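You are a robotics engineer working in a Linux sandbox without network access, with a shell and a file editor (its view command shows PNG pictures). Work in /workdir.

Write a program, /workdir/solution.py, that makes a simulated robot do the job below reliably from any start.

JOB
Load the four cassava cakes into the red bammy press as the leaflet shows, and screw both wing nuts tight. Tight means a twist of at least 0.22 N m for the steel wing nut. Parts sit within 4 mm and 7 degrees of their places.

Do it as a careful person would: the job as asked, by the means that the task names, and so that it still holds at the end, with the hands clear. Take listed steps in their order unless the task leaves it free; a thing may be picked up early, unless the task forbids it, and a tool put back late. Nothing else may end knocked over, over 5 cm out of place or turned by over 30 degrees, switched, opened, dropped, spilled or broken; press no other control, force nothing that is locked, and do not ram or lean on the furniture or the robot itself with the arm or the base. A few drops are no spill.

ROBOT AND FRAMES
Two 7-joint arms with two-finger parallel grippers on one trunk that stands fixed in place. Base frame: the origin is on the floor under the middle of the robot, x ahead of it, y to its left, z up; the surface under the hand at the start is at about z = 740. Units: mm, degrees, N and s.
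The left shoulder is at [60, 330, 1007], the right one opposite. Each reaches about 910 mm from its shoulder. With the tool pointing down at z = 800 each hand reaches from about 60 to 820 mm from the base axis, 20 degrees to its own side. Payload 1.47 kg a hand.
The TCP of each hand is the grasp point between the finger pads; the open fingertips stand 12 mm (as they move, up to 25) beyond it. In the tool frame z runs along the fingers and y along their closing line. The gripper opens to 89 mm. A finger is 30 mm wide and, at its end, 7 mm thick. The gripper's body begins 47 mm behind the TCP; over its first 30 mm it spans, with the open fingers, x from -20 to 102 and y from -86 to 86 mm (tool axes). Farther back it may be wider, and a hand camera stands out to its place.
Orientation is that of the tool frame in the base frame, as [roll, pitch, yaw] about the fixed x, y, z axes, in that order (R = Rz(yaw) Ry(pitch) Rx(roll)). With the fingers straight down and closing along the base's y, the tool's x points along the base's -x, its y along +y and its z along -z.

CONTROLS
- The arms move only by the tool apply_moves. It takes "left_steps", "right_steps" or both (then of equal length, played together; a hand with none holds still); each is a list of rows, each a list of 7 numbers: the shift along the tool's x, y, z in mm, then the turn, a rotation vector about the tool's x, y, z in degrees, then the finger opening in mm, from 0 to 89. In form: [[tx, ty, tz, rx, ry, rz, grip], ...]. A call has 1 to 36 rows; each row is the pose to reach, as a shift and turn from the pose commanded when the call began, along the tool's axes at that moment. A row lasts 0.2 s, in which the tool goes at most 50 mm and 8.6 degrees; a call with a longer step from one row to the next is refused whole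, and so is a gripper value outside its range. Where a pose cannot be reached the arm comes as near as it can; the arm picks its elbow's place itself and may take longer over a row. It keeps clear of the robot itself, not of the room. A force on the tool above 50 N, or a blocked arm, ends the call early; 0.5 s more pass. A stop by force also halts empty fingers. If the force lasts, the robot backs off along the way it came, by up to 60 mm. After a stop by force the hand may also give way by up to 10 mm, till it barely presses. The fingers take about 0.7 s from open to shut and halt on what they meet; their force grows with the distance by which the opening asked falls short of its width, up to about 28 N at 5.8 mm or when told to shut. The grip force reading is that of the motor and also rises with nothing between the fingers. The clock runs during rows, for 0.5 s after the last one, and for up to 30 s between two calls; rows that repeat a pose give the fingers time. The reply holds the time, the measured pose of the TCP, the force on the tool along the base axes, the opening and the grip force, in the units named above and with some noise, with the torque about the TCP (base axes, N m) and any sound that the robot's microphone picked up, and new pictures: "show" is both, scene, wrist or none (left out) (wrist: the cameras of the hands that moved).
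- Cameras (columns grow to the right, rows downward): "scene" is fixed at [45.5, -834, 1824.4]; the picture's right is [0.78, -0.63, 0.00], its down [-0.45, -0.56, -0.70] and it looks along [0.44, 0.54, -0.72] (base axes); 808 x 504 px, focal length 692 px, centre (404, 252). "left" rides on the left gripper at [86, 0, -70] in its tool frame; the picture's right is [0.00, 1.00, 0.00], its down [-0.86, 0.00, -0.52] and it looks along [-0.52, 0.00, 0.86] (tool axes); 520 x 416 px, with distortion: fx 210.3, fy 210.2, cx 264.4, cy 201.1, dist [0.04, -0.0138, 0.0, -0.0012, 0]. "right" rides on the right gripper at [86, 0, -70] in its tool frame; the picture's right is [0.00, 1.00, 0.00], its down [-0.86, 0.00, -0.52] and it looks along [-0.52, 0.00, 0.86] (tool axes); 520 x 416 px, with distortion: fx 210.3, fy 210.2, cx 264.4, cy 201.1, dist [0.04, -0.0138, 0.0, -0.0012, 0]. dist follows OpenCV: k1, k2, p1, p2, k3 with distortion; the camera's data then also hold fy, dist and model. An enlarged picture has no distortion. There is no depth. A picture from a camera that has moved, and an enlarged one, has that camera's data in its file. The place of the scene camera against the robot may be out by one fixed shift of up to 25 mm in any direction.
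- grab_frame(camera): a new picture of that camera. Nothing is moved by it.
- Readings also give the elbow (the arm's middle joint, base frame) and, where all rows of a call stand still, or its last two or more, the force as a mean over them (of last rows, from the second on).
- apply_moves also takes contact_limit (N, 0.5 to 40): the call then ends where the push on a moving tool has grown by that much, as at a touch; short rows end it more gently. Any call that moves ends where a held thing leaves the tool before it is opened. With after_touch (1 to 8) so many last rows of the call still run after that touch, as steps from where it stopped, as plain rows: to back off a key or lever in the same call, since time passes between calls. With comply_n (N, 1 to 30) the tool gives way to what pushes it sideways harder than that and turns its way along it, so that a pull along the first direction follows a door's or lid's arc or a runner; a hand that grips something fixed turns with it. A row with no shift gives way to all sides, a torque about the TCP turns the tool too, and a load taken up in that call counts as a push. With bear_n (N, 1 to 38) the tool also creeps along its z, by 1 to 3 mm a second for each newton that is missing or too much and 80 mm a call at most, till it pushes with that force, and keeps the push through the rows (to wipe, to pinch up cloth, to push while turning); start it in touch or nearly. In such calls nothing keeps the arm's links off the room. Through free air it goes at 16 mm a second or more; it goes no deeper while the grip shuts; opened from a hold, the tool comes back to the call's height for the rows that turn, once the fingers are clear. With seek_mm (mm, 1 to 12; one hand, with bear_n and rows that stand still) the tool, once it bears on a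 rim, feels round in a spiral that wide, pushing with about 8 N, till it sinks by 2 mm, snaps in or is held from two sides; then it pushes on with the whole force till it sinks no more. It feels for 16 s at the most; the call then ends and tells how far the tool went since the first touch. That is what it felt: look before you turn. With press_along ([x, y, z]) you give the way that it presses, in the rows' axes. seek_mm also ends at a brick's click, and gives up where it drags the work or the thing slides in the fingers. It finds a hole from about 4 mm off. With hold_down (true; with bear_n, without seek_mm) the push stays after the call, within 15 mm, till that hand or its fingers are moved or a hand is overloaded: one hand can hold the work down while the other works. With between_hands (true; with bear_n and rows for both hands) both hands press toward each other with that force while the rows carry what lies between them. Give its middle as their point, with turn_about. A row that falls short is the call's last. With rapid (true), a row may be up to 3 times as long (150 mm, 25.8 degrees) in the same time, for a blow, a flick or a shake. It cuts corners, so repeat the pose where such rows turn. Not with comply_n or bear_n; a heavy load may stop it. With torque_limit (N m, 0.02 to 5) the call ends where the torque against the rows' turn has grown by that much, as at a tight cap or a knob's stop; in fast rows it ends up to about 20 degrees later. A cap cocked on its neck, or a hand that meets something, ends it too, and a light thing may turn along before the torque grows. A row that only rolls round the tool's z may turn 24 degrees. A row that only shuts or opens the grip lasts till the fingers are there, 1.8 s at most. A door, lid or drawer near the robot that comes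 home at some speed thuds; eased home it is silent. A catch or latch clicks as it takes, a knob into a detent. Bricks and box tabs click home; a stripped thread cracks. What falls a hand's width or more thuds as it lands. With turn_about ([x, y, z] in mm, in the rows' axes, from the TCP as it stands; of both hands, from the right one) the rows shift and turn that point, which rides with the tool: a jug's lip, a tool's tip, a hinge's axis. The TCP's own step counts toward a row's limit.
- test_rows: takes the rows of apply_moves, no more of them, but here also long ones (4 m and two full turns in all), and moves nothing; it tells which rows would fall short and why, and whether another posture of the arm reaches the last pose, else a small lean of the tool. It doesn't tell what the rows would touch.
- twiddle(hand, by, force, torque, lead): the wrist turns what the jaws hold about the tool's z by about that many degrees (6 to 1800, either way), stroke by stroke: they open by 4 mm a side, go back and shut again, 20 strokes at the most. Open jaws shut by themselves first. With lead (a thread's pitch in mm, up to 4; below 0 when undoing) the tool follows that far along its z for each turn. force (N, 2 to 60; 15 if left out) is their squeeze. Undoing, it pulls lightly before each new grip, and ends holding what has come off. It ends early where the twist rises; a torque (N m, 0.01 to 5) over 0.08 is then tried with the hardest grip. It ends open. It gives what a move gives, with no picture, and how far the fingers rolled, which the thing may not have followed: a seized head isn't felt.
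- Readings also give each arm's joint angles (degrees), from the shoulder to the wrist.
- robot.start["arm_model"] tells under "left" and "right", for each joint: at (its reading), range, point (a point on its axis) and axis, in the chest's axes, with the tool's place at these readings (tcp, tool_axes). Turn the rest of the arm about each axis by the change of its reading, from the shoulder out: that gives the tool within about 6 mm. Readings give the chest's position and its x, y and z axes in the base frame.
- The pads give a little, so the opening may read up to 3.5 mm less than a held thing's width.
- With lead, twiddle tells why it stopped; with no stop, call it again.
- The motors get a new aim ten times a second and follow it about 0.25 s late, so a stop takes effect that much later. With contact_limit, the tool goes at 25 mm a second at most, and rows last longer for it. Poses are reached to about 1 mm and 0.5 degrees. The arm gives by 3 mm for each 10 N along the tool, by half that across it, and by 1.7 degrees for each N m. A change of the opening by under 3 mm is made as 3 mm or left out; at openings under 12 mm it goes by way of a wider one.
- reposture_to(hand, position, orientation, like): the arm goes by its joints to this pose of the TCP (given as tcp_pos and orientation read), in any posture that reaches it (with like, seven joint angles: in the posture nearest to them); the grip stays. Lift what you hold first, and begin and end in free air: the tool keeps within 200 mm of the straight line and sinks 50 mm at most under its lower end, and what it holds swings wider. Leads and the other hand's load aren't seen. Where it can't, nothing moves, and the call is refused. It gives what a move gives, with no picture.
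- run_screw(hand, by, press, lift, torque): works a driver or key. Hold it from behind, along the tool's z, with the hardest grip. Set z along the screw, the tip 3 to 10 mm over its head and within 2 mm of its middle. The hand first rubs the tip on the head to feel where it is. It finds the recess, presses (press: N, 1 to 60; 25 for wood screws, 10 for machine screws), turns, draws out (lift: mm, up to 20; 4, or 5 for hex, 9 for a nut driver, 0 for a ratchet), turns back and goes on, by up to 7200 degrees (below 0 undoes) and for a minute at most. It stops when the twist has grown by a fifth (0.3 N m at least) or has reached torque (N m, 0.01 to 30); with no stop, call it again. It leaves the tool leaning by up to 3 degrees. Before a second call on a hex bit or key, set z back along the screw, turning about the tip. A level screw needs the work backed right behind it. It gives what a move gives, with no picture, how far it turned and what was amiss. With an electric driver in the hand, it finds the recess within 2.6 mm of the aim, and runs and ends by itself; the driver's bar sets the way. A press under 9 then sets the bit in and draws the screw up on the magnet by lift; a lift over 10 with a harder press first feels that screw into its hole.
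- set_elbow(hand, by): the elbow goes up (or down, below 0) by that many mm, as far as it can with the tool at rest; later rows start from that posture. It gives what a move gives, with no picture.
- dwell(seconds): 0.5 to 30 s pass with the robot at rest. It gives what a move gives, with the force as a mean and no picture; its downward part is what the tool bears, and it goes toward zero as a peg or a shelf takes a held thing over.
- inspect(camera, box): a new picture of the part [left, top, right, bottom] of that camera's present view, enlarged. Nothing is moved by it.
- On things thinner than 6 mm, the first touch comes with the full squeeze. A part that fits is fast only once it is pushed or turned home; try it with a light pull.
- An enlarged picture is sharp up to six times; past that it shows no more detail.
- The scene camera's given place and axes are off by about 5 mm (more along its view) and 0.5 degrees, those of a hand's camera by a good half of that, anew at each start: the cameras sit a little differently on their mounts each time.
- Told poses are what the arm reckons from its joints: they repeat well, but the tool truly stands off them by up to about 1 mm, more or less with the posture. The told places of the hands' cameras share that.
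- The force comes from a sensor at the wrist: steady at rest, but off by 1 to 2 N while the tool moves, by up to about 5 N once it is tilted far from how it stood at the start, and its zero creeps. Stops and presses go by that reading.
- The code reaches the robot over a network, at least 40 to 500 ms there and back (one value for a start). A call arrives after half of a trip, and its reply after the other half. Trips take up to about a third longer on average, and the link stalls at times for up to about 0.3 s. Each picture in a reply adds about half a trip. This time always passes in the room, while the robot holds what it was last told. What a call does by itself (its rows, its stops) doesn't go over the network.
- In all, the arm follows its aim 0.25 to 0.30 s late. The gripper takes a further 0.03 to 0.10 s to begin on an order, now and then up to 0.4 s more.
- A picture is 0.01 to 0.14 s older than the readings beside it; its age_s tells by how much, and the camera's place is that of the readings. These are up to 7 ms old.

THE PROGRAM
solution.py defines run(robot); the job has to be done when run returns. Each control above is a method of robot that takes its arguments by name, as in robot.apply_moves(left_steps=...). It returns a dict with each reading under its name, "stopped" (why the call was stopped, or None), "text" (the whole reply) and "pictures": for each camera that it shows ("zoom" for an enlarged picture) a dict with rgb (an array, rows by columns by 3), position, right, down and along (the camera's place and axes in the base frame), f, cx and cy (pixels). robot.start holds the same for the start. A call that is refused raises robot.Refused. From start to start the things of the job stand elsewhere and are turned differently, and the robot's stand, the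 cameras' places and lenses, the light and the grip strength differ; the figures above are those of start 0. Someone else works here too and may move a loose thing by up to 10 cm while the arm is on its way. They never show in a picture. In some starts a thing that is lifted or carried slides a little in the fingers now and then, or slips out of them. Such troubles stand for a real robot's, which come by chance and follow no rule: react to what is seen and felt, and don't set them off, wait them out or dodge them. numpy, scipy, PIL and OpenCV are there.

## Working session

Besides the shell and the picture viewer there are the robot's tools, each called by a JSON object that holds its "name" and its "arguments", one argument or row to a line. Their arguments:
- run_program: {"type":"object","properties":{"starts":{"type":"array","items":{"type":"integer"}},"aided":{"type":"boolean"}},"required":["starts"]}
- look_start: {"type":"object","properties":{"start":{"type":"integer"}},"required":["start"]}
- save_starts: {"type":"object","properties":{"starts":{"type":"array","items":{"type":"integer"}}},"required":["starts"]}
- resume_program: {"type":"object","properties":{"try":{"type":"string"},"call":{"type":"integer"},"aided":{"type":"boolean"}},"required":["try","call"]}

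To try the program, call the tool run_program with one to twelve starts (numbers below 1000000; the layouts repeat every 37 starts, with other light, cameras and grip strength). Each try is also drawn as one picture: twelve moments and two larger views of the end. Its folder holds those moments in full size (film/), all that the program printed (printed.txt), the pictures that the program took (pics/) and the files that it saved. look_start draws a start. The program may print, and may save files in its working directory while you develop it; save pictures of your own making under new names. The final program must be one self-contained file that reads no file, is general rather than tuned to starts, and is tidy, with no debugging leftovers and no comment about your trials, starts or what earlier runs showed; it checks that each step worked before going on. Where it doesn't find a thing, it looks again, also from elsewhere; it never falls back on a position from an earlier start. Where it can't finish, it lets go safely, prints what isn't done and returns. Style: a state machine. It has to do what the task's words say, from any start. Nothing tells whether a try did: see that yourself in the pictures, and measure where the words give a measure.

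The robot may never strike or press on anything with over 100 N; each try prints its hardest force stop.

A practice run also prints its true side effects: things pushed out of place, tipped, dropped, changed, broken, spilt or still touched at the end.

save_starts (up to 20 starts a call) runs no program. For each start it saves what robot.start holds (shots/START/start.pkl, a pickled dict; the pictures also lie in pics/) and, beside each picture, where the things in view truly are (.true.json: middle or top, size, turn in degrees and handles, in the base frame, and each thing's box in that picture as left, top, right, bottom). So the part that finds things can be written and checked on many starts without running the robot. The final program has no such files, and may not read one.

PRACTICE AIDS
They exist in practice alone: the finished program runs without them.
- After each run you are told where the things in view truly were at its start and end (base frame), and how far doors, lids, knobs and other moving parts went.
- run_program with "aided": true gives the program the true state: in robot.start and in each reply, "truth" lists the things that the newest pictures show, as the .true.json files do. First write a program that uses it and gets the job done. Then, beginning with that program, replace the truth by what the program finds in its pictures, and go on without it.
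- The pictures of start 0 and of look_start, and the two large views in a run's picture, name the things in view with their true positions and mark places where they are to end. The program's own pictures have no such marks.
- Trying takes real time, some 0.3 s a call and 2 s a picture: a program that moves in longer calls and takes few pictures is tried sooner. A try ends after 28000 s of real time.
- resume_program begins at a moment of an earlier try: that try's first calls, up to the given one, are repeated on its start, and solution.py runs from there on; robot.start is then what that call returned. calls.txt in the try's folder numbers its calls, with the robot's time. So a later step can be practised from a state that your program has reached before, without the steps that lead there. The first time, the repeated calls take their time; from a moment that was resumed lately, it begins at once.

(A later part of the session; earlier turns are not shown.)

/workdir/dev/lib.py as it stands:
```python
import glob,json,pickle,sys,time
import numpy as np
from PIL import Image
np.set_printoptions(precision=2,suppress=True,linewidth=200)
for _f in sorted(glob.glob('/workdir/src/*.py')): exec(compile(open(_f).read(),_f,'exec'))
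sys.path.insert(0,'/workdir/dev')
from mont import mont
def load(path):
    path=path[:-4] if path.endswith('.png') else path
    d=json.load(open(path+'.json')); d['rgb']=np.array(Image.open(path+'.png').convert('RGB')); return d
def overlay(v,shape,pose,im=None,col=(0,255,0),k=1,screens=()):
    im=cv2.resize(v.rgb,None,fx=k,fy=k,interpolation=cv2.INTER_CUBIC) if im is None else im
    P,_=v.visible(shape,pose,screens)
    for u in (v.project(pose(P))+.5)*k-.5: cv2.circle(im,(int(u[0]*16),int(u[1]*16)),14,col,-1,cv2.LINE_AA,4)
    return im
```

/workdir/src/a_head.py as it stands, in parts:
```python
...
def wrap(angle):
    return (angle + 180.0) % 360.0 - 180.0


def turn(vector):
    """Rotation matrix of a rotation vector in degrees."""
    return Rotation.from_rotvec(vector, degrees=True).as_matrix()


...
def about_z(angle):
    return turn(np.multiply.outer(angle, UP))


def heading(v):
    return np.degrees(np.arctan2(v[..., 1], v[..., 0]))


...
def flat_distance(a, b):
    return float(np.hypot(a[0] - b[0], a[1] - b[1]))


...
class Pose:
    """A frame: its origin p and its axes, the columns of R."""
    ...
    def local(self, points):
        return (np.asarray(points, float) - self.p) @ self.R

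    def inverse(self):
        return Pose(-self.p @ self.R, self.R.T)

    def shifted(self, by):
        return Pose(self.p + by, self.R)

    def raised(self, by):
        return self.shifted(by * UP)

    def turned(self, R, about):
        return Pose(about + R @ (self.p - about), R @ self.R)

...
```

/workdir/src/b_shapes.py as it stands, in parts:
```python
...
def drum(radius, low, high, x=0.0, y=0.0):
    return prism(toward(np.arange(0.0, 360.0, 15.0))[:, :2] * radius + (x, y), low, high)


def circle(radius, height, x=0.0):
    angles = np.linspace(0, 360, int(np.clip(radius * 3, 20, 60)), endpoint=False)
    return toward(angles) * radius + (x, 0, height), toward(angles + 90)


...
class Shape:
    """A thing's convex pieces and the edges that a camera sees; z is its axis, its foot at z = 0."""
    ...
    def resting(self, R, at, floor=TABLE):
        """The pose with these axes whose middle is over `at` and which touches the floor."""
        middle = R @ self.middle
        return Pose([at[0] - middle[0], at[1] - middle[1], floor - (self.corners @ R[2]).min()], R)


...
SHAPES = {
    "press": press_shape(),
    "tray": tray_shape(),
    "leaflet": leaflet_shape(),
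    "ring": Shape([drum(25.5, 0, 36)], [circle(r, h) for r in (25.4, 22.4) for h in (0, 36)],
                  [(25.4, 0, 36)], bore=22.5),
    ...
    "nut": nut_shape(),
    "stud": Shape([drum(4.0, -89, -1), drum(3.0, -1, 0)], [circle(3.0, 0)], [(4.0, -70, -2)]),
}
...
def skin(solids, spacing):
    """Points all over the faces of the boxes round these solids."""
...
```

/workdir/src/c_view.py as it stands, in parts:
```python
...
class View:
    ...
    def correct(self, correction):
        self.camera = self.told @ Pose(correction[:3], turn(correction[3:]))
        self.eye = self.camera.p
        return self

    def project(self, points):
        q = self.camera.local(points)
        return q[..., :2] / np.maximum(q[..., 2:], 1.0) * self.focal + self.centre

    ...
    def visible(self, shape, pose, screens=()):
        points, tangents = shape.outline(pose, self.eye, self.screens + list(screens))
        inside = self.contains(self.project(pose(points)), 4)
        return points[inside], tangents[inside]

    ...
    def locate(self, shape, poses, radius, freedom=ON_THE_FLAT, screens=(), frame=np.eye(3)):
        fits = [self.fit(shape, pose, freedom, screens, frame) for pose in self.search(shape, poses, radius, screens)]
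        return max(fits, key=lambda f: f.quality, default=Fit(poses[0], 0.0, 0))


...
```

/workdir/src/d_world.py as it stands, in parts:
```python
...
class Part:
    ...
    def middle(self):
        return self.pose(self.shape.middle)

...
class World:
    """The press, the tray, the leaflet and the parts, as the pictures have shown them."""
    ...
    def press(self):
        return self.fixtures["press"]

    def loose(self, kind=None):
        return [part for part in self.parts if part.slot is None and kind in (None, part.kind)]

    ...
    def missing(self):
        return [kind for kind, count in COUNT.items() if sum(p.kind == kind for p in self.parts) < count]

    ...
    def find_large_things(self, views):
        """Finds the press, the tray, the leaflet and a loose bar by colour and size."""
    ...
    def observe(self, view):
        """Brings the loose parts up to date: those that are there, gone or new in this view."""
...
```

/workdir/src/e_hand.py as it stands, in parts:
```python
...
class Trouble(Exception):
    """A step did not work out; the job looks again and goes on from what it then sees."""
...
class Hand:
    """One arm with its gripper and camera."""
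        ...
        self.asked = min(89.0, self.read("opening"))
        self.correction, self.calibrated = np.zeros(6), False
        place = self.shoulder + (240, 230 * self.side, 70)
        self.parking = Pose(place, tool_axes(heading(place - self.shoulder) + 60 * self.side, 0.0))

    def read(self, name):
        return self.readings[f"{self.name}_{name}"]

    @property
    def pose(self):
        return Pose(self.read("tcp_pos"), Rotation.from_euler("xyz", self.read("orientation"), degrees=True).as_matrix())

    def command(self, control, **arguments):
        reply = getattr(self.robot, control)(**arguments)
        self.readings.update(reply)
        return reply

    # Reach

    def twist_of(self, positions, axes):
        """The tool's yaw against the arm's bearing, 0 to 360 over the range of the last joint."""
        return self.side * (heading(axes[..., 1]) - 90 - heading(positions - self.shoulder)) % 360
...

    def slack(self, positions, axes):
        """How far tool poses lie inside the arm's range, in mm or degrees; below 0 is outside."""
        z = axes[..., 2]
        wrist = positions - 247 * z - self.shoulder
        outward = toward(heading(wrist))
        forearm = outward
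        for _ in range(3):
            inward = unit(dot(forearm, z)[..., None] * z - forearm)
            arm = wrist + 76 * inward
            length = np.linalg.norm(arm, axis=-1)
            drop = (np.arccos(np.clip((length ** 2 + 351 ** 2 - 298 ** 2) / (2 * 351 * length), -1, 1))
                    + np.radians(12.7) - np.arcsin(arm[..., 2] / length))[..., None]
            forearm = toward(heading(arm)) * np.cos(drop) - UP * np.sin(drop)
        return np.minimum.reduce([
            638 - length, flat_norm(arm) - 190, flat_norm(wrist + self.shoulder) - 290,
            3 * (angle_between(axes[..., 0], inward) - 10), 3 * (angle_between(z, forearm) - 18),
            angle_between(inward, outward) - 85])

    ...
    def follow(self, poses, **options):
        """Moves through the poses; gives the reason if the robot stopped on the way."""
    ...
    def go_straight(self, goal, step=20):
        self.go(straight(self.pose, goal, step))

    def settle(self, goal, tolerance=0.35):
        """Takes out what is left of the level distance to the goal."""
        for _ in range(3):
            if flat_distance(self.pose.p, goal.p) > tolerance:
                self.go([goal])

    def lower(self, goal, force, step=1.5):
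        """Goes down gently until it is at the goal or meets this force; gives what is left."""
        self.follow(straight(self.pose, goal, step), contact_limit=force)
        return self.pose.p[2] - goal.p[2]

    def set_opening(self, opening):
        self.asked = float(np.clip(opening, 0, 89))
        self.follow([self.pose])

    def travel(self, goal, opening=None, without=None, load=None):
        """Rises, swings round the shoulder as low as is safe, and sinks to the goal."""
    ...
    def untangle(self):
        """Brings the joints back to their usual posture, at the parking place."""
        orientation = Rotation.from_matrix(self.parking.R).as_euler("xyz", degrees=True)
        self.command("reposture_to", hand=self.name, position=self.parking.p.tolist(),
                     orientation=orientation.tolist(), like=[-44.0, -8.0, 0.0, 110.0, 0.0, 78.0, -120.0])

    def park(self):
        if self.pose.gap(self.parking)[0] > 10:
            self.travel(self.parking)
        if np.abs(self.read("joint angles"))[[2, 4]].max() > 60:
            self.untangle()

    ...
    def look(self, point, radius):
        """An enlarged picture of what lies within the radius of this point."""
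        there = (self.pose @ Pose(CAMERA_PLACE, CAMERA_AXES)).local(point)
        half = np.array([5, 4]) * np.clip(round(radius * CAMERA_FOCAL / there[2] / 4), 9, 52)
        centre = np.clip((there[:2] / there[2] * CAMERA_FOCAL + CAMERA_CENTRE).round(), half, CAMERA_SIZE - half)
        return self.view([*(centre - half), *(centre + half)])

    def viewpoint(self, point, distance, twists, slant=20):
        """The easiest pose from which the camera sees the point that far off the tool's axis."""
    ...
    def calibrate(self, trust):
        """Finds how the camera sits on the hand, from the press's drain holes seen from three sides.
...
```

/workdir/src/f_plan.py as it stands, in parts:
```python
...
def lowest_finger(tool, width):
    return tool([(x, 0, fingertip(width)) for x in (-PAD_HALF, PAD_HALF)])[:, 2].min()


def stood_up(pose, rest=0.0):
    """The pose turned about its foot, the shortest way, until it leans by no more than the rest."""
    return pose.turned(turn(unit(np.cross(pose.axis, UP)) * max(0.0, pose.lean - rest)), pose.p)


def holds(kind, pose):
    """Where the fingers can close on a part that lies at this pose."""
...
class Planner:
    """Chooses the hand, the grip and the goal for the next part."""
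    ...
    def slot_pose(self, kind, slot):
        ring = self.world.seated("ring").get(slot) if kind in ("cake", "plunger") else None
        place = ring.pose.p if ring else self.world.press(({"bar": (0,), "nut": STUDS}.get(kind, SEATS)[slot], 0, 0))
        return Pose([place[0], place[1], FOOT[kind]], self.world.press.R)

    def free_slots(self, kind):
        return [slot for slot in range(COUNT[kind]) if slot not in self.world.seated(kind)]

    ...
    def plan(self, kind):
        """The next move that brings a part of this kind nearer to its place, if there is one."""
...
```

```bash
cd /workdir; cat dev/plantest.py dev/sets.py; cat runs/011_start15/printed.txt; head -c 3500 runs/011_start15/log.txt; cat shots/3/pics/000_scene.true.json | head -c 1800
```

```text
exec(open('/workdir/dev/sets.py').read())
def truth_world(s):
    th={}
    for c in ('scene','left','right'):
        for t in json.load(open(f'/workdir/shots/{s}/pics/000_{c}.true.json'))['things']: th[t['name']+str(t['centre'])]=t
    st=pickle.load(open(f'/workdir/shots/{s}/start.pkl','rb')); w=World()
    px,py=PRESS[s]; w.fixtures['press']=Pose([px,py,740],about_z(90.)); w.fixtures['leaflet']=Pose([px+203,py,740],about_z(-90.))
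    for t in th.values():
        k=KIND.get(t['name']); c=np.array(t['centre'])
        if k=='tray': w.fixtures['tray']=Pose([c[0],c[1],740],about_z(t['yaw']))
        elif k and k!='leaflet':
            R=about_z(t['yaw'] if k in('nut','bar') else 0.)@turn([t['tilt'],0,0])
            w.parts.append(Part(k,SHAPES[k].resting(R,c,t['foot_top_z'][0])))
    return w,st
def scene_press(s):
    st=pickle.load(open(f'/workdir/shots/{s}/start.pkl','rb')); v=View(st['pictures']['scene'])
    red=top_view([v],lambda r,g,b:r>1.7*np.maximum(g,b),758)
    p,sc=best_rectangle(red,*PLATE_HALF,[90.]); p=p.p
    return min([592,662],key=lambda a:abs(a-p[0])),min([-71,-141,-212,-283],key=lambda a:abs(a-p[1]))
import os
if not os.path.exists('/workdir/dev/press.pkl'): pickle.dump({s:scene_press(s) for s in range(20)},open('/workdir/dev/press.pkl','wb'))
PRESS=pickle.load(open('/workdir/dev/press.pkl','rb'))
def tilt_of(p): return np.degrees(np.arctan2(p.axis@toward(heading(p.R[:,1])-90),-p.axis[2]))
def put(h,pose):
    h.readings[h.name+'_tcp_pos']=pose.p; h.readings[h.name+'_orientation']=Rotation.from_matrix(pose.R).as_euler('xyz',degrees=True)
    h.readings[h.name+'_joint angles']=[0]*6+[h.twist_of(pose.p,pose.R)-180]
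def simulate(w,st):
    rd=dict(st); hands=[Hand(None,n,rd,w) for n in('right','left')]; pl=Planner(w,hands); out=[]; tmax=0
    for h in hands: put(h,h.parking)
    for kind in COUNT:
        n=0
        while len(w.seated(kind))<COUNT[kind] and w.loose(kind):
            t=time.time(); m=pl.plan(kind); tmax=max(tmax,time.time()-t); n+=1
            if m is None or n>9: out.append(f'STUCK {kind}'); break
            p=m.part; g=p.pose.inverse()@m.pick; h=m.hand; tag=''
            for o in hands:
                if o is not h: put(o,o.parking)
            try:
                h.way(h.pose,m.pick.raised(HOVER),m.opening,None,None); put(h,m.pick); w.parts.remove(p)
                up=RIM[kind]+22-(m.place@g.inverse()).p[2] if m.slot is not None else 50
                wy=h.way(m.pick,m.place.raised(up),m.width,None,g.local(skin(p.shape.solids,12))); tag=f'^{max(q.p[2] for q in wy)-m.pick.p[2]:.0f}'
            except Trouble as e: tag='!NOWAY'
            if p not in w.parts: w.parts.append(p)
            put(h,m.place.raised(HOVER)); new=m.place@g.inverse()
            if m.slot is not None: p.slot=m.slot; p.pose=Pose([*new.p[:2],FOOT[kind] if kind!='nut' else 840],new.R)
            else: p.pose=p.shape.resting(stood_up(new).R if new.lean<30 else new.R,new(p.shape.middle))
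            out.append(f"{p.kind[0]}{h.name[0].upper()}{'>'+str(m.slot) if m.slot is not None else '>T'}({tilt_of(m.pick):.0f}{'' if abs(tilt_of(m.pick)-tilt_of(m.place))<1 else '/%.0f'%tilt_of(m.place)}){m.cost:.0f}{tag}")
    return ' '.join(out)+f' tmax {tmax:.1f}'
if __name__=='__main__':
    for s in (map(int,sys.argv[1:]) if sys.argv[1:] else range(20)):
        print(s,PRESS[s],simulate(*truth_world(s)),flush=True)
exec(open('/workdir/dev/lib.py').read())
SETS=[f'/workdir/runs/008_start{s}' for s in (0,3)]+[f'/workdir/runs/010_start{s}' for s in (2,6,8,12,13,14,15,16,17,47)]
KIND={'press ring':'ring','cassava cake':'cake','wooden plunger':'plunger','press bar':'bar','steel wing nut':'nut','blue enamel tray':'tray','leaflet':'leaflet'}
def loadset(d):
    return [View(load(f)) for f in sorted(glob.glob(d+'/pics/*_zoom.png'))[:10]], pickle.load(open(d+'/truth.pkl','rb'))
def compare(w,truth):
    out=[];left=list(w.parts); errs=[]
    for t in truth:
        k=KIND.get(t['name']); c=np.array(t['centre'])
        if k is None: continue
        if k in('tray','leaflet'):
            p=w.fixtures.get(k)
            if p is None: out.append(f'NO {k}'); continue
            e=flat_distance(p(SHAPES[k].middle),c); da=wrap(4*(heading(p.R[:,0])-t['yaw']))/4
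            if e>4 or abs(da)>1.5: out.append(f'{k} off {e:.1f} {da:.1f}')
            continue
        m=[p for p in left if p.kind==k and flat_distance(p.middle,c)<10]
        if not m: out.append(f'MISS {k} {c[:2]} t{t["tilt"]}'); continue
        p=m[0]; left.remove(p); errs.append(flat_distance(p.middle,c))
        if abs(p.pose.lean-t['tilt'])>25: out.append(f'LEAN {k}')
        if k in('nut','bar'):
            da=wrap(2*(heading(p.pose.R[:,0])-t['yaw']))/2
            if abs(da)>(6 if k=='nut' else 1.2): out.append(f'{k} yaw {da:.1f}')
    out+=[f'FALSE {p.kind} {p.middle.round()} lean {p.pose.lean:.0f}' for p in left]
    return f'maxerr {max(errs or [0]):.1f} '+'; '.join(out)
def loadsurvey(d):
    vs,press,truth=pickle.load(open(d+'/survey.pkl','rb'))
    fingers=Shape(finger_solids(89)+PALM)
    return [View(p,c,[(fingers,Pose(tp,tR))]) for p,c,tp,tR in vs],Pose(*press),truth
press [ 594.95 -281.71  740.  ] 90.25078341067943
right True [-1.9  -0.93  0.09  0.08  0.12  0.06] [ 592.54 -282.8   740.  ] 90.2
left True [ 1.8  -2.39 -2.77 -0.09  0.2  -0.27] [ 591.91 -283.95  740.  ] 90.18
real 57.02585005760193 53.214200496673584
[1] r apply 18  t4 [299.6, -559.4, 1076.6] [-179.9, -0.2, 76.1] F [0.2, 0.0, -0.1] op 88.8 88.8 0.1 q [22, -46, -43, 124, -29, 93, -89] 
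[2] l apply 8  t6 [482.2, 263.6, 1083.8] [-179.9, 0.1, -164.7] F [0.3, -0.4, 0.2] op 88.8 88.8 0.1 q [8, -10, 1, 109, 0, 81, -156] 
[3] l inspect [10, 15, 270, 223]
[4] l inspect [250, 15, 510, 223]
[5] l apply 9  t9 [666.4, 203.3, 1066.8] [-179.9, 20.0, -170.7] F [0.4, 0.4, 0.2] op 88.8 88.8 0.0 q [11, 13, 4, 90, -10, 58, -152] 
[6] l inspect [10, 15, 270, 223]
[7] l inspect [250, 15, 510, 223]
[8] l apply 20  t14 [300.5, 560.2, 1078.1] [180.0, 0.0, -76.2] F [-0.2, 0.0, -0.2] op 88.8 88.8 0.1 q [-18, -30, -19, 125, -9, 84, -110] 
[9] r apply 19  t19 [493.5, -129.6, 1083.1] [-179.7, 0.1, -179.5] F [-0.1, 0.2, 0.0] op 88.8 88.8 0.0 q [79, 0, -54, 98, 0, 82, -155] 
[10] r inspect [10, 15, 270, 223]
[11] r inspect [250, 15, 510, 223]
[12] r apply 8  t21 [676.0, -160.9, 1067.5] [179.8, 19.9, 174.3] F [-0.4, 0.9, 1.0] op 88.8 88.8 0.0 q [60, 26, -56, 84, 18, 61, -169] 
[13] r inspect [10, 15, 270, 223]
[14] r inspect [250, 15, 510, 223]
[15] r apply 14  t25 [681.5, -512.6, 1080.9] [179.9, 10.0, 144.4] F [-0.4, 0.5, 0.7] op 88.8 88.8 0.0 q [15, 39, -56, 60, 30, 85, -175] 
[16] r inspect [10, 15, 270, 223]
[17] r inspect [250, 15, 510, 223]
[18] r apply 9  t28 [469.1, -530.4, 1083.3] [-180.0, 0.0, 129.5] F [-0.1, 0.3, 0.0] op 88.8 88.8 0.0 q [50, -14, -68, 102, -13, 83, -145] 
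[19] r inspect [10, 15, 270, 223]
[20] r inspect [250, 15, 510, 223]
[21] r apply 13  t34 [609.7, -322.6, 877.3] [179.9, 0.0, 151.8] F [-0.1, 0.2, 0.1] op 88.8 88.8 0.0 q [45, 30, -52, 104, 28, 59, -170] 
[22] r inspect [112, 44, 412, 284]
[23] r apply 13  t38 [592.8, -332.7, 878.7] [-180.0, 0.0, 81.6] F [-0.2, 0.1, 0.1] op 88.8 88.8 0.1 q [57, 36, -67, 108, 38, 62, -108] 
[24] r inspect [112, 41, 412, 281]
[25] r apply 15  t42 [577.6, -315.2, 877.6] [179.8, 0.1, 1.7] F [-0.1, 0.1, -0.1] op 88.8 88.8 0.1 q [67, 48, -80, 110, 51, 70, -34] 
[26] r inspect [112, 42, 412, 282]
[27] r apply 16  t46 [299.4, -559.4, 1077.0] [179.9, 0.1, 76.3] F [-0.2, 0.3, 0.4] op 88.8 88.8 0.1 q [90, 36, -147, 125, 19, 87, -140] 
[28] r repos 0 {'position': [300.1, -560.0, 1077.0], 'orientation': [-179.99999999999997, 0.0, 76.2188752351313], 'like': [-44.0, -8.0, 0.0, 110.0, 0.0, 78.0, -120.0]} t50 [299.8, -560.3, 1077.3] [-179.9, 0.0, 76.2] F [-0.1, 0.0, 0.1] op  88.8 0.1 q [-41, -28, -2, 125, -1, 83, -119] 
[29] l apply 34  t58 [571.2, -239.0, 874.6] [179.8, 19.9, 152.6] F [-0.1, 0.1, -0.3] op 88.8 88.8 0.1 q [41, 55, 17, 57, -26, 53, -146] 
[30] l inspect [112, 44, 412, 284]
[31] l apply 23  t63 [580.2, -193.9, 864.5] [179.7, -20.0, -77.6] F [-0.7, 0.4, -0.2] op 88.8 88.8 0.0 q [40, 49, 4, 68, 12, 48, -42] 
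[32] l inspect [111, 42, 411, 282]
[33] l apply 7  t65 [553.9, -208.1, 864.9] [-179.7, -20.2, -47.3] F [-0.1, 0.4, -0.3] op 88.8 88.8 0.1 q [54, 44, -9, 77, 9, 39, -5] 
[34] l inspect [113, 43, 413, 283]
[35] l apply 35  t73 [301.6, 561.2, 1076.6] [179.9, 0.1, -76.2] F [0.4, 0.0, -0.2] op 88.8 88.8 0.1 q [-4, -33, -29, 125, -16, 86, -104] 
{"time_s": 0.0, "things": [{"name": "press ring", "centre": [480.0, 267.0, 758.0], "size": [51.0, 51.0, 36.0], "yaw": 132.0, "tilt": 0, "foot_top_z": [740.0, 776.0], "box": [280, 318, 307, 343]}, {"name": "cassava cake", "centre": [550.0, -336.0, 755.0], "size": [42.0, 42.0, 22.0], "yaw": -84.0, "tilt": 0, "foot_top_z": [744.0, 766.0], "box": [498, 160, 518, 180]}, {"name": "wooden plunger", "centre": [676.0, 87.0, 760.0], "size": [43.0, 43.0, 40.0], "yaw": -75.0, "tilt": 0, "foot_top_z": [740.0, 780.0], "box": [313, 207, 333, 226]}, {"name": "press ring", "centre": [563.0, 172.0, 758.0], "size": [51.0, 51.0, 36.0], "yaw": -3.0, "tilt": 0, "foot_top_z": [740.0, 776.0], "box": [300, 263, 326, 288]}, {"name": "cassava cake", "centre": [558.0, -416.0, 755.0], "size": [42.0, 42.0, 22.0], "yaw": -84.0, "tilt": 0, "foot_top_z": [744.0, 766.0], "box": [524, 141, 544, 161]}, {"name": "wooden plunger", "centre": [723.0, -27.0, 760.0], "size": [43.0, 43.0, 40.0], "yaw": -61.0, "tilt": 0, "foot_top_z": [740.0, 780.0], "box": [346, 166, 365, 185]}, {"name": "press ring", "centre": [605.0, 254.0, 758.0], "size": [51.0, 51.0, 36.0], "yaw": 123.0, "tilt": 0, "foot_top_z": [740.0, 776.0], "box": [258, 266, 285, 291]}, {"name": "cassava cake", "centre": [630.0, -328.0, 755.0], "size": [42.0, 42.0, 22.0], "yaw": -84.0, "tilt": 0, "foot_top_z": [744.0, 766.0], "box": [477, 134, 496, 154]}, {"name": "wooden plunger", "centre": [675.0, -95.0, 760.0], "size":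 [43.0, 43.0, 40.0], "yaw": -78.0, "tilt": 0, "foot_top_z": [740.0, 780.0], "box": [382, 168, 401, 187]}, {"name": "press ring", "centre": [764.0, 204.0, 758.0], "size": [51.0, 51.0, 36.0], "yaw": -33.0, "tilt": 0, "foot_top_z": [740.0, 776.0], "box": [245, 195, 272, 221]}, {"name": "cassava cake", "centre": [638.0, -408.0, 755.0], "size
```

View /workdir/start0/pics/000_scene.png

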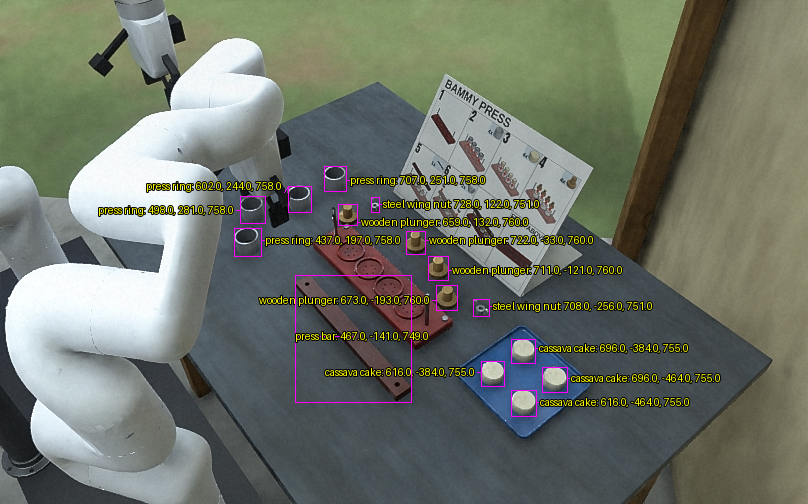

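```bash
cd /workdir; cat > src/g_job.py <<'EOF'
# ---------------------------------------------------------------- the job

# Places on the table over which the hands look, and the halves of the picture that they enlarge.
SURVEY = {"left": ((470, 260), (770, 220)), "right": ((480, -130), (780, -170), (720, -540), (460, -520))}
SURVEY_TWISTS = ((18.0, 25.0), (335.0, 342.0), (60.0, 75.0, 90.0), (270.0, 285.0, 300.0))
TILES = ((10, 15, 270, 223), (250, 15, 510, 223))
ANY_TWIST = np.arange(20.0, 341.0, 20.0)

CAKE_OPENING = 38.5
# How far over its seat a part's foot may stop and still be in.
SEATING = {"ring": 3.0, "cake": 3.5, "plunger": 5.0, "bar": 4.0, "nut": 1.8}
TIGHT = 0.35


class Job:
    """The state machine: each state does one step and gives the next state."""

    def __init__(self, robot):
        self.robot, self.world, self.readings = robot, World(), dict(robot.start)
        self.hands = [Hand(robot, name, self.readings, self.world) for name in ("right", "left")]
        self.planner = Planner(self.world, self.hands)
        self.hand, self.move, self.part, self.held = None, None, None, None
        self.surveys, self.troubles, self.tight = 0, 0, set()

    def run(self, state="survey"):
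        while state:
            stage(self, state)  #dev
            try:
                state = getattr(self, state)()
            except (Trouble, self.robot.Refused) as trouble:
                print(f"Trouble in step '{state}': {trouble}")
                self.troubles += 1
                state = None

    def use(self, hand):
        """Gives this hand the table to itself."""
        for other in self.hands:
            if other is not hand:
                other.park()
        if hand.tangled and self.held is None:
            hand.park()
        self.hand = hand

    # Finding

    def survey(self):
        views, twists = [], SURVEY_TWISTS[self.surveys % len(SURVEY_TWISTS)]
        self.surveys += 1
        for hand in reversed(self.hands):
            self.use(hand)
            for point in SURVEY[hand.name]:
                pose = hand.viewpoint(np.array([*point, TABLE]), 420, twists, 10)
                if pose:
                    hand.travel(pose, 89)
                    views += [(hand, hand.view(tile)) for tile in TILES]
        if not all(hand.calibrated for hand in self.hands):
            self.world.find_large_things([view for _, view in views])
            if "press" not in self.world.fixtures:
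                raise Trouble("the press is not in view")
            for hand in self.hands:
                if not hand.calibrated:
                    self.use(hand)
                    hand.calibrate(0.7 if any(other.calibrated for other in self.hands) else 8)
                    note("calibrated", hand.name, hand.calibrated, hand.correction, self.world.press.p)  #dev
        views = [view.correct(hand.correction) for hand, view in views]
        self.world.find_large_things(views)
        for view in views:
            self.world.observe(view)
        note("missing", self.world.missing(), [(p.kind[0], *p.middle[:2].round().astype(int).tolist(), round(p.pose.lean)) for p in self.world.parts])  #dev
        return "choose"

    def choose(self):
        kind = next((kind for kind in COUNT if self.planner.free_slots(kind)), None)
        if kind is None:
            return "screw"
        if not self.world.loose(kind):
            return "survey"
        self.move = self.planner.plan(kind)
        if self.move is None:
            raise Trouble(f"no grip fits the {kind}")
        self.part = self.move.part
        note("move", self.part.kind, self.move.hand.name, self.move.slot, round(self.move.cost), self.part.middle, "tilt", round(180 - self.move.pick.lean), round(180 - self.move.place.lean))  #dev
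        return "fetch"

    # Moving a part

    def fetch(self):
        move, part = self.move, self.part
        self.use(move.hand)
        hand, grip = self.hand, part.pose.inverse() @ move.pick
        hand.travel(move.pick.raised(HOVER), move.opening)
        part.sharpness = 0.0
        view = hand.look(part.middle, 95)
        self.world.observe(view)
        if part not in self.world.parts:
            return "choose"
        if part.last_view is not view:
            self.planner.spoilt.append(move.pick)
            return "choose"
        pick = part.pose @ grip
        note("pick shift", pick.p - move.pick.p, pick.gap(move.pick)[1])  #dev
        hand.go_straight(pick.raised(42))
        hand.settle(pick.raised(42), 0.7)
        if hand.lower(pick, 6, 4) > 2:
            raise Trouble(f"the fingers met something on their way to the {part.kind}")
        hand.set_opening(CAKE_OPENING if part.kind == "cake" else move.width - 9)
        if part.kind != "cake" and abs(hand.read("opening") - move.width + 1) > 4:
            raise Trouble(f"the fingers missed the {part.kind}")
        self.held = hand.pose.inverse() @ part.pose.shifted(hand.pose.R[:, 1] * dot(hand.pose.p - pick.p, hand.pose.R[:, 1]))
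        self.world.parts.remove(part)
        return "carry"

    def carry(self):
        move, part = self.move, self.part
        foot = (move.place @ self.held).p[2]
        above = 50 if move.slot is None else RIM[part.kind] + 22 - foot
        self.hand.travel(move.place.raised(above), load=self.held(skin(part.shape.solids, 12)))
        return "set_down" if move.slot is None else "set_in"

    def measure_held(self, view):
        """Finds how the part sits in the fingers now."""
        tool, shape = self.hand.pose, self.part.shape
        expected, freedom = tool @ self.held, (4, 0.7, 4, 1, 8, 2)
        fit = view.fit(shape, expected, freedom, frame=tool.R, reaches=(2.5, 1.6, 1.0, 0.7))
        if fit.quality < 0.7:
            poses = [expected.turned(turn(angle * tool.R[:, 1]), tool.p).raised(-drop)
                     for angle in range(-24, 25, 6) for drop in range(-3, 13, 3)]
            fit = max(fit, view.locate(shape, poses, 5, freedom, frame=tool.R), key=lambda fit: fit.quality)
        note("held", round(fit.quality, 2), fit.count, tool.local(fit.pose.p) - self.held.p, "lean", round(fit.pose.lean, 1))  #dev
        draw(view, shape, fit.pose)  #dev
        if fit.quality < 0.4:
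            raise Trouble(f"the {self.part.kind} is not in the fingers")
        self.held = tool.inverse() @ fit.pose

    def measure_target(self, view, pose):
        """How far the place of the held part lies off its reckoned pose, as this view shows it."""
        kind, slot = self.part.kind, self.move.slot
        screens = [(self.part.shape, self.hand.pose @ self.held)]
        if kind == "ring":
            shape, start = SHAPES["seat"], Pose([*pose.p[:2], RIM_TOP])
        elif kind in ("cake", "plunger"):
            shape, start = SHAPES["ring"], Pose([*pose.p[:2], PLATE_TOP])
        else:
            stud = min((self.world.press((x, 0, STUD_TOP - TABLE)) for x in STUDS),
                       key=lambda stud: flat_distance(stud, view.eye if kind == "bar" else pose.p))
            shape, start = SHAPES["stud"], Pose(stud)
        screens += [(part.shape, part.pose) for part in self.world.parts
                    if part.slot is not None and (part.slot != slot or kind in ("bar", "nut"))]
        fit = view.fit(shape, start, (3, 3, 0.8, 0.01, 0.01, 0.01), screens, reaches=(2.0, 1.2, 0.7))
        note("target", round(fit.quality, 2), fit.count, fit.pose.p - start.p)  #dev
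        draw(view, shape, fit.pose, screens, True)  #dev
        return fit.pose.p - start.p if fit.quality > 0.4 else np.zeros(3)

    def set_in(self):
        hand, kind, move = self.hand, self.part.kind, self.move
        seat = self.planner.slot_pose(kind, move.slot)
        held = hand.pose @ self.held
        if kind == "bar":
            end = held((np.sign(self.held.local(np.zeros(3))[0]) * 135, 0, 0))
            view = hand.look(end, 75)
        else:
            view = hand.look(held.p, 55)
        self.measure_held(view)
        seat = seat.shifted(self.measure_target(view, seat))
        held = stood_up(hand.pose @ self.held)
        yaw = wrap(2 * (heading(seat.R[:, 0]) - heading(held.R[:, 0]))) / 2 if kind == "bar" else 0.0
        place = Pose(seat.p, about_z(yaw) @ held.R) @ self.held.inverse()
        lift = max(0.0, FINGER_FLOOR[kind] - lowest_finger(place, move.width))
        entry = place.raised(RIM[kind] + 3 - FOOT[kind])
        hand.go_straight(entry, 6)
        hand.settle(entry)
        place = place.raised(lift)
        left = hand.lower(place.raised(0 if lift else -2), 2.5 if kind == "cake" else 4, 0.7 if kind in ("cake", "nut") else 1.5)
        left -= 0 if lift else 2
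        note("lowered: left", round(left, 1), "lift", round(lift, 1), "off", hand.pose.p - place.p)  #dev
        if left > SEATING[kind] and kind != "cake":
            hand.seek(4)
            left = hand.pose.p[2] - place.p[2]
            note("sought: left", round(left, 1), "off", hand.pose.p - place.p)  #dev
        if left > SEATING[kind]:
            raise Trouble(f"the {kind} does not go in")
        self.part.pose = Pose([*seat.p[:2], FOOT[kind]], stood_up(hand.pose @ self.held).R)
        return "release"

    def set_down(self):
        hand, part, move = self.hand, self.part, self.move
        self.measure_held(hand.look((hand.pose @ self.held).p, 60))
        tool = move.place
        held = tool @ self.held
        floor = self.world.floor(held.p)
        room = min(held(part.shape.corners)[:, 2].min(), lowest_finger(tool, move.width) - 1) - floor
        tool = tool.raised(-room)
        hand.go_straight(tool.raised(7), 12)
        left = hand.lower(tool.raised(-1), 3, 1.0)
        note("set down: left", round(left, 1))  #dev
        held = hand.pose @ self.held
        part.pose = part.shape.resting(stood_up(held).R if held.lean < 35 else held.R, held(part.shape.middle), floor)
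        return "release"

    def release(self):
        hand, part = self.hand, self.part
        hand.set_opening(self.move.width + 8)
        self.held = None
        hand.go_straight(hand.pose.raised(12), 4)
        hand.go_straight(hand.pose.raised(HOVER - 12))
        part.sharpness = 0.0
        self.world.parts.append(part)
        return "check"

    def check(self):
        hand, part, slot = self.hand, self.part, self.move.slot
        if slot is None:
            self.world.observe(hand.look(part.middle, 95))
            return "choose"
        view = hand.look(part.middle if part.kind != "bar" else hand.pose.p - HOVER * UP, 55 if part.kind != "bar" else 180)
        screens = [(p.shape, p.pose) for p in self.world.parts if p is not part]
        fit = view.fit(part.shape, part.pose, (3, 3, 4, 5, 5, 10), screens, reaches=(2.5, 1.6, 1.0, 0.7))
        note("check", round(fit.quality, 2), fit.count, fit.pose.p - part.pose.p, "lean", round(fit.pose.lean, 1))  #dev
        draw(view, part.shape, fit.pose, screens)  #dev
        part.slot = slot
        return "choose"

    # Screwing

    def screw(self):
        return None


def run(robot):
    Job(robot).run()
EOF
python - <<'EOF'
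import re
p='/workdir/src/e_hand.py'; s=open(p).read()
s=s.replace('''    def set_opening(self, opening):''','''    def seek(self, width):
        """Bears down lightly and feels round in a spiral for the hole under what it holds."""
        down = (-UP @ self.pose.R).tolist()
        self.follow([self.pose] * 2, bear_n=6, seek_mm=width, press_along=down)

    def set_opening(self, opening):''')
s=s.replace('''        if np.abs(self.read("joint angles"))[[2, 4]].max() > 60:
            self.untangle()''','''        if self.tangled:
            self.untangle()''')
s=s.replace('''    def slack(self, positions, axes):''','''    @property
    def tangled(self):
        """Whether the upper arm or the forearm has wound far from its usual posture."""
        return np.abs(self.read("joint angles"))[[2, 4]].max() > 110

    def slack(self, positions, axes):''')
open(p,'w').write(s)
p='/workdir/src/b_shapes.py'; s=open(p).read()
s=s.replace('''    "stud": Shape(''','''    "seat": Shape([drum(30.5, -7, 0)], [circle(r, 0) for r in (26.25, 30.45)]),
    "stud": Shape(''')
open(p,'w').write(s)
EOF
cat > dev/harness.py <<'EOF'
"""dev only: wraps the robot, logs calls, exposes truth"""
import glob,time,pickle,sys,traceback,os,io
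import numpy as np, cv2
np.set_printoptions(precision=2,suppress=True,linewidth=220)
SPY=[None]
def sources(ns,upto='z'):
    for f in sorted(glob.glob('/workdir/src/*.py')):
        if f.split('/')[-1][0]<=upto: exec(compile(open(f).read(),f,'exec'),ns)
def note(*a):
    if SPY[0]: SPY[0].log('#',*a)
LAST=[None]
def draw(v,shape,pose,screens=(),again=False):
    if not SPY[0]: return
    im=LAST[0] if again and LAST[0] is not None else v.rgb.copy(); LAST[0]=im
    P,_=v.visible(shape,pose,screens)
    for u in v.project(pose(P)): cv2.circle(im,(int(u[0]*16),int(u[1]*16)),20,(0,255,255) if again else (0,255,0),-1,cv2.LINE_AA,4)
    os.makedirs('dbg',exist_ok=True); cv2.imwrite(f'dbg/{SPY[0].n:03d}.jpg',im[...,::-1])
NS={}
class P(pickle.Pickler):
    def persistent_id(s,o):
        if isinstance(o,Spy): return ('robot',)
        if isinstance(o,type) and NS.get(o.__name__) is o: return ('cls',o.__name__)
        if isinstance(o,NS['View']): return ('none',)
        if isinstance(o,NS['Shape']):
            for k,v in NS['SHAPES'].items():
                if v is o: return ('shape',k)
        if isinstance(o,dict) and 'rgb' in o: return ('none',)
class U(pickle.Unpickler):
    def persistent_load(s,i):
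        return {'robot':lambda:SPY[0],'cls':lambda:NS[i[1]],'none':lambda:None,'shape':lambda:NS['SHAPES'][i[1]]}[i[0]]()
def stage(job,state):
    s=SPY[0]; s.log('==',state,f'real {time.time()-s.t0:.0f}')
    job.planner.known={}
    os.makedirs('st',exist_ok=True)
    with open(f'st/{s.n:03d}_{state}.pkl','wb') as f: P(f).dump(job)
def restore(path):
    job=U(open(path,'rb')).load(); n,state=os.path.basename(path)[:-4].split('_',1)
    if SPY[0]: SPY[0].n=int(n)
    return job,state
class Spy:
    def __init__(s,robot):
        s._r=robot; s.start=robot.start; s.Refused=robot.Refused; s.n=0; s.f=open('log.txt','w',buffering=1); s.seen=[]; s.t0=time.time(); s.real=0; SPY[0]=s
    def log(s,*a): print(f'[{s.n}]',*a,file=s.f)
    def __getattr__(s,name):
        fn=getattr(s._r,name)
        def call(**kw):
            t=time.time()
            try: r=fn(**kw)
            except s.Refused as e: s.log('REFUSED',name,e); raise
            s.real+=time.time()-t; s.n+=1
            h='left' if ('left_steps' in kw or kw.get('hand')=='left' or kw.get('camera')=='left') else 'right'
            if 'truth' in r: s.seen=r['truth']
            o={k:v for k,v in kw.items() if not k.endswith('_steps') and k not in('hand','camera','position','orientation','like','press_along')}
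            if name=='inspect':
                s.log(h[0],'inspect',kw['box'])
                if s.seen:
                    with open('truth.txt','a') as f: print(s.n,[(t['name'].split()[-1],t['centre'],t['yaw'],t['tilt']) for t in s.seen],file=f)
                return r
            n=len(kw.get(h+'_steps',[])); g=kw[h+'_steps'][-1][6] if n else ''
            if h+'_tcp_pos' in r:
                s.log(h[0],name[:5],n,o or '',f"t{r['clock']:.0f}",r[h+'_tcp_pos'],r[h+'_orientation'],'F',r[h+'_force'],'op',g and round(g,1),r[h+'_opening'],r[h+'_gripper_force'],'q',[round(a) for a in r[h+'_joint angles']],(r.get('stopped') or '')[:150], *(['SOUND',r[k]] for k in r if 'sound' in k))
            if name in('twiddle','run_screw') or 'seek_mm' in kw: s.log('   ',{k:v for k,v in r.items() if not k.startswith(('left','right','chest','pictures','text','truth'))},'T',r[h+'_torque'])
            return r
        return call
EOF
cat > dev/devsol.py <<'EOF'
import sys; sys.path.insert(0,'/workdir/dev')
import harness
from harness import *
sources(globals()); harness.NS=globals()
RESUME=None
def run(robot):
    robot=Spy(robot)
    if RESUME:
        job,state=restore(RESUME); job.run(state)
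    else: Job(robot).run()
    print('real',round(time.time()-robot.t0),round(robot.real),'calls',robot.n)
EOF
cp dev/devsol.py solution.py
python dev/plantest.py 0 2 5 7
```

```text
0 (592, -71) rL>2(0)14^60 rL>3(0)13^132 rL>1(0)18^72 rR>0(0)13^84 cR>3(0)16^74 cR>1(0)16^74 cR>0(0)16^74 cR>2(0)16^74 pR>0(10)18^78 pR>1(10)20^96 pR>2(10)21^78 pL>3(10)19^78 bR>0(0)22^132 nR>0(0)6^132 nL>1(-10)8^132 tmax 0.3
2 (592, -141) rL>3(0)14^132 rL>2(0)19^84 rR>1(0)13^72 rR>0(0)13^72 cR>1(0)16^74 cR>2(0)16^74 cR>0(0)16^74 cR>3(0)16^74 pR>1(10)19^78 pR>0(10)19^78 pL>2(10)19^78 pL>3(10)19^78 bR>0(0)19^132 nR>1(0)2^132 nL>T(38/-44)51^60 nR>0(-10)16^131 tmax 0.3
5 (662, -141) rL>3(10)18^132 rL>2(20)16^84 rR>0(0)17^60 rR>1(-10)22^132 cR>1(0)16^74 cR>2(0)16^74 cR>0(0)16^120 cR>3(0)17^74 pR>0(20)24^78 pR>1(0)27^96 pL>3(-10)20^132 pL>2(20)24^96 bR>0(0)22^132 nR>1(-10)7^132 nL>T(-0)44^60 nL>T(38/-44)46^60 nR>0(-10)10^131 tmax 0.9
7 (592, -212) rR>0(0)13^60 rR>1(0)13^84 rR>2(20)19^72 rL>3(10)17^132 cR>3(0)16^74 cR>1(0)16^74 cR>0(0)16^74 cR>2(0)16^74 pR>3(10)18^78 pR>1(10)20^78 pR>2(10)18^96 pR>0(10)19^78 bR>0(0)22^132 nR>1(0)1^132 nL>T(-45/37)50^60 nR>0(-0)6^131 tmax 0.2
```

{"name": "run_program", "arguments": {
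  "starts": [0],
  "aided": true
}}

```text
start 0: the program ran to its end; ended at 144 s after 67 calls; force stops 0; side effects: bam ring is still touched; picture: runs/012_start0/film.png
truly, at the start (base frame, mm): press ring middle [602.0, 244.0, 758.0], turned 135.0 degrees; cassava cake middle [616.0, -384.0, 755.0], turned -90.0 degrees; wooden plunger middle [659.0, 132.0, 760.0], turned -44.0 degrees; press ring middle [437.0, 197.0, 758.0], turned -73.0 degrees; cassava cake middle [616.0, -464.0, 755.0], turned -90.0 degrees; wooden plunger middle [722.0, -33.0, 760.0], turned -78.0 degrees; press ring middle [707.0, 251.0, 758.0], turned 71.0 degrees; cassava cake middle [696.0, -384.0, 755.0], turned -90.0 degrees; wooden plunger middle [711.0, -121.0, 760.0], turned -113.0 degrees; press ring middle [498.0, 281.0, 758.0], turned -44.0 degrees; cassava cake middle [696.0, -464.0, 755.0], turned -90.0 degrees; wooden plunger middle [673.0, -193.0, 760.0], turned -79.0 degrees; press bar middle [467.0, -141.0, 749.0], turned -91.0 degrees; steel wing nut middle [728.0, 122.0, 751.0], turned -105.0 degrees; steel wing nut middle [708.0, -256.0, 751.0], turned -90.0 degrees
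truly, at the end (base frame, mm): press ring middle [594.0, 28.0, 778.0], turned 115.0 degrees; cassava cake middle [616.0, -384.0, 755.0], turned -90.0 degrees; wooden plunger middle [659.0, 132.0, 760.0], turned -44.0 degrees; press ring middle [437.0, 197.0, 758.0], turned -73.0 degrees; cassava cake middle [616.0, -464.0, 755.0], turned -90.0 degrees; wooden plunger middle [722.0, -33.0, 760.0], turned -78.0 degrees; press ring middle [653.0, -61.0, 819.0], turned 49.0 degrees; cassava cake middle [696.0, -384.0, 755.0], turned -90.0 degrees; wooden plunger middle [711.0, -121.0, 760.0], turned -113.0 degrees; press ring middle [593.0, -37.0, 778.0], turned -73.0 degrees; cassava cake middle [696.0, -464.0, 755.0], turned -90.0 degrees; wooden plunger middle [673.0, -193.0, 760.0], turned -79.0 degrees; press bar middle [467.0, -141.0, 749.0], turned -91.0 degrees; steel wing nut middle [728.0, 122.0, 751.0], turned -105.0 degrees; steel wing nut middle [708.0, -256.0, 751.0], turned -90.0 degrees; leaflet middle [892.0, -71.0, 873.0], turned -90.0 degrees
Trouble in step 'carry': the left arm fell 125 mm and 8 degrees short
real 121 105 calls 67
```

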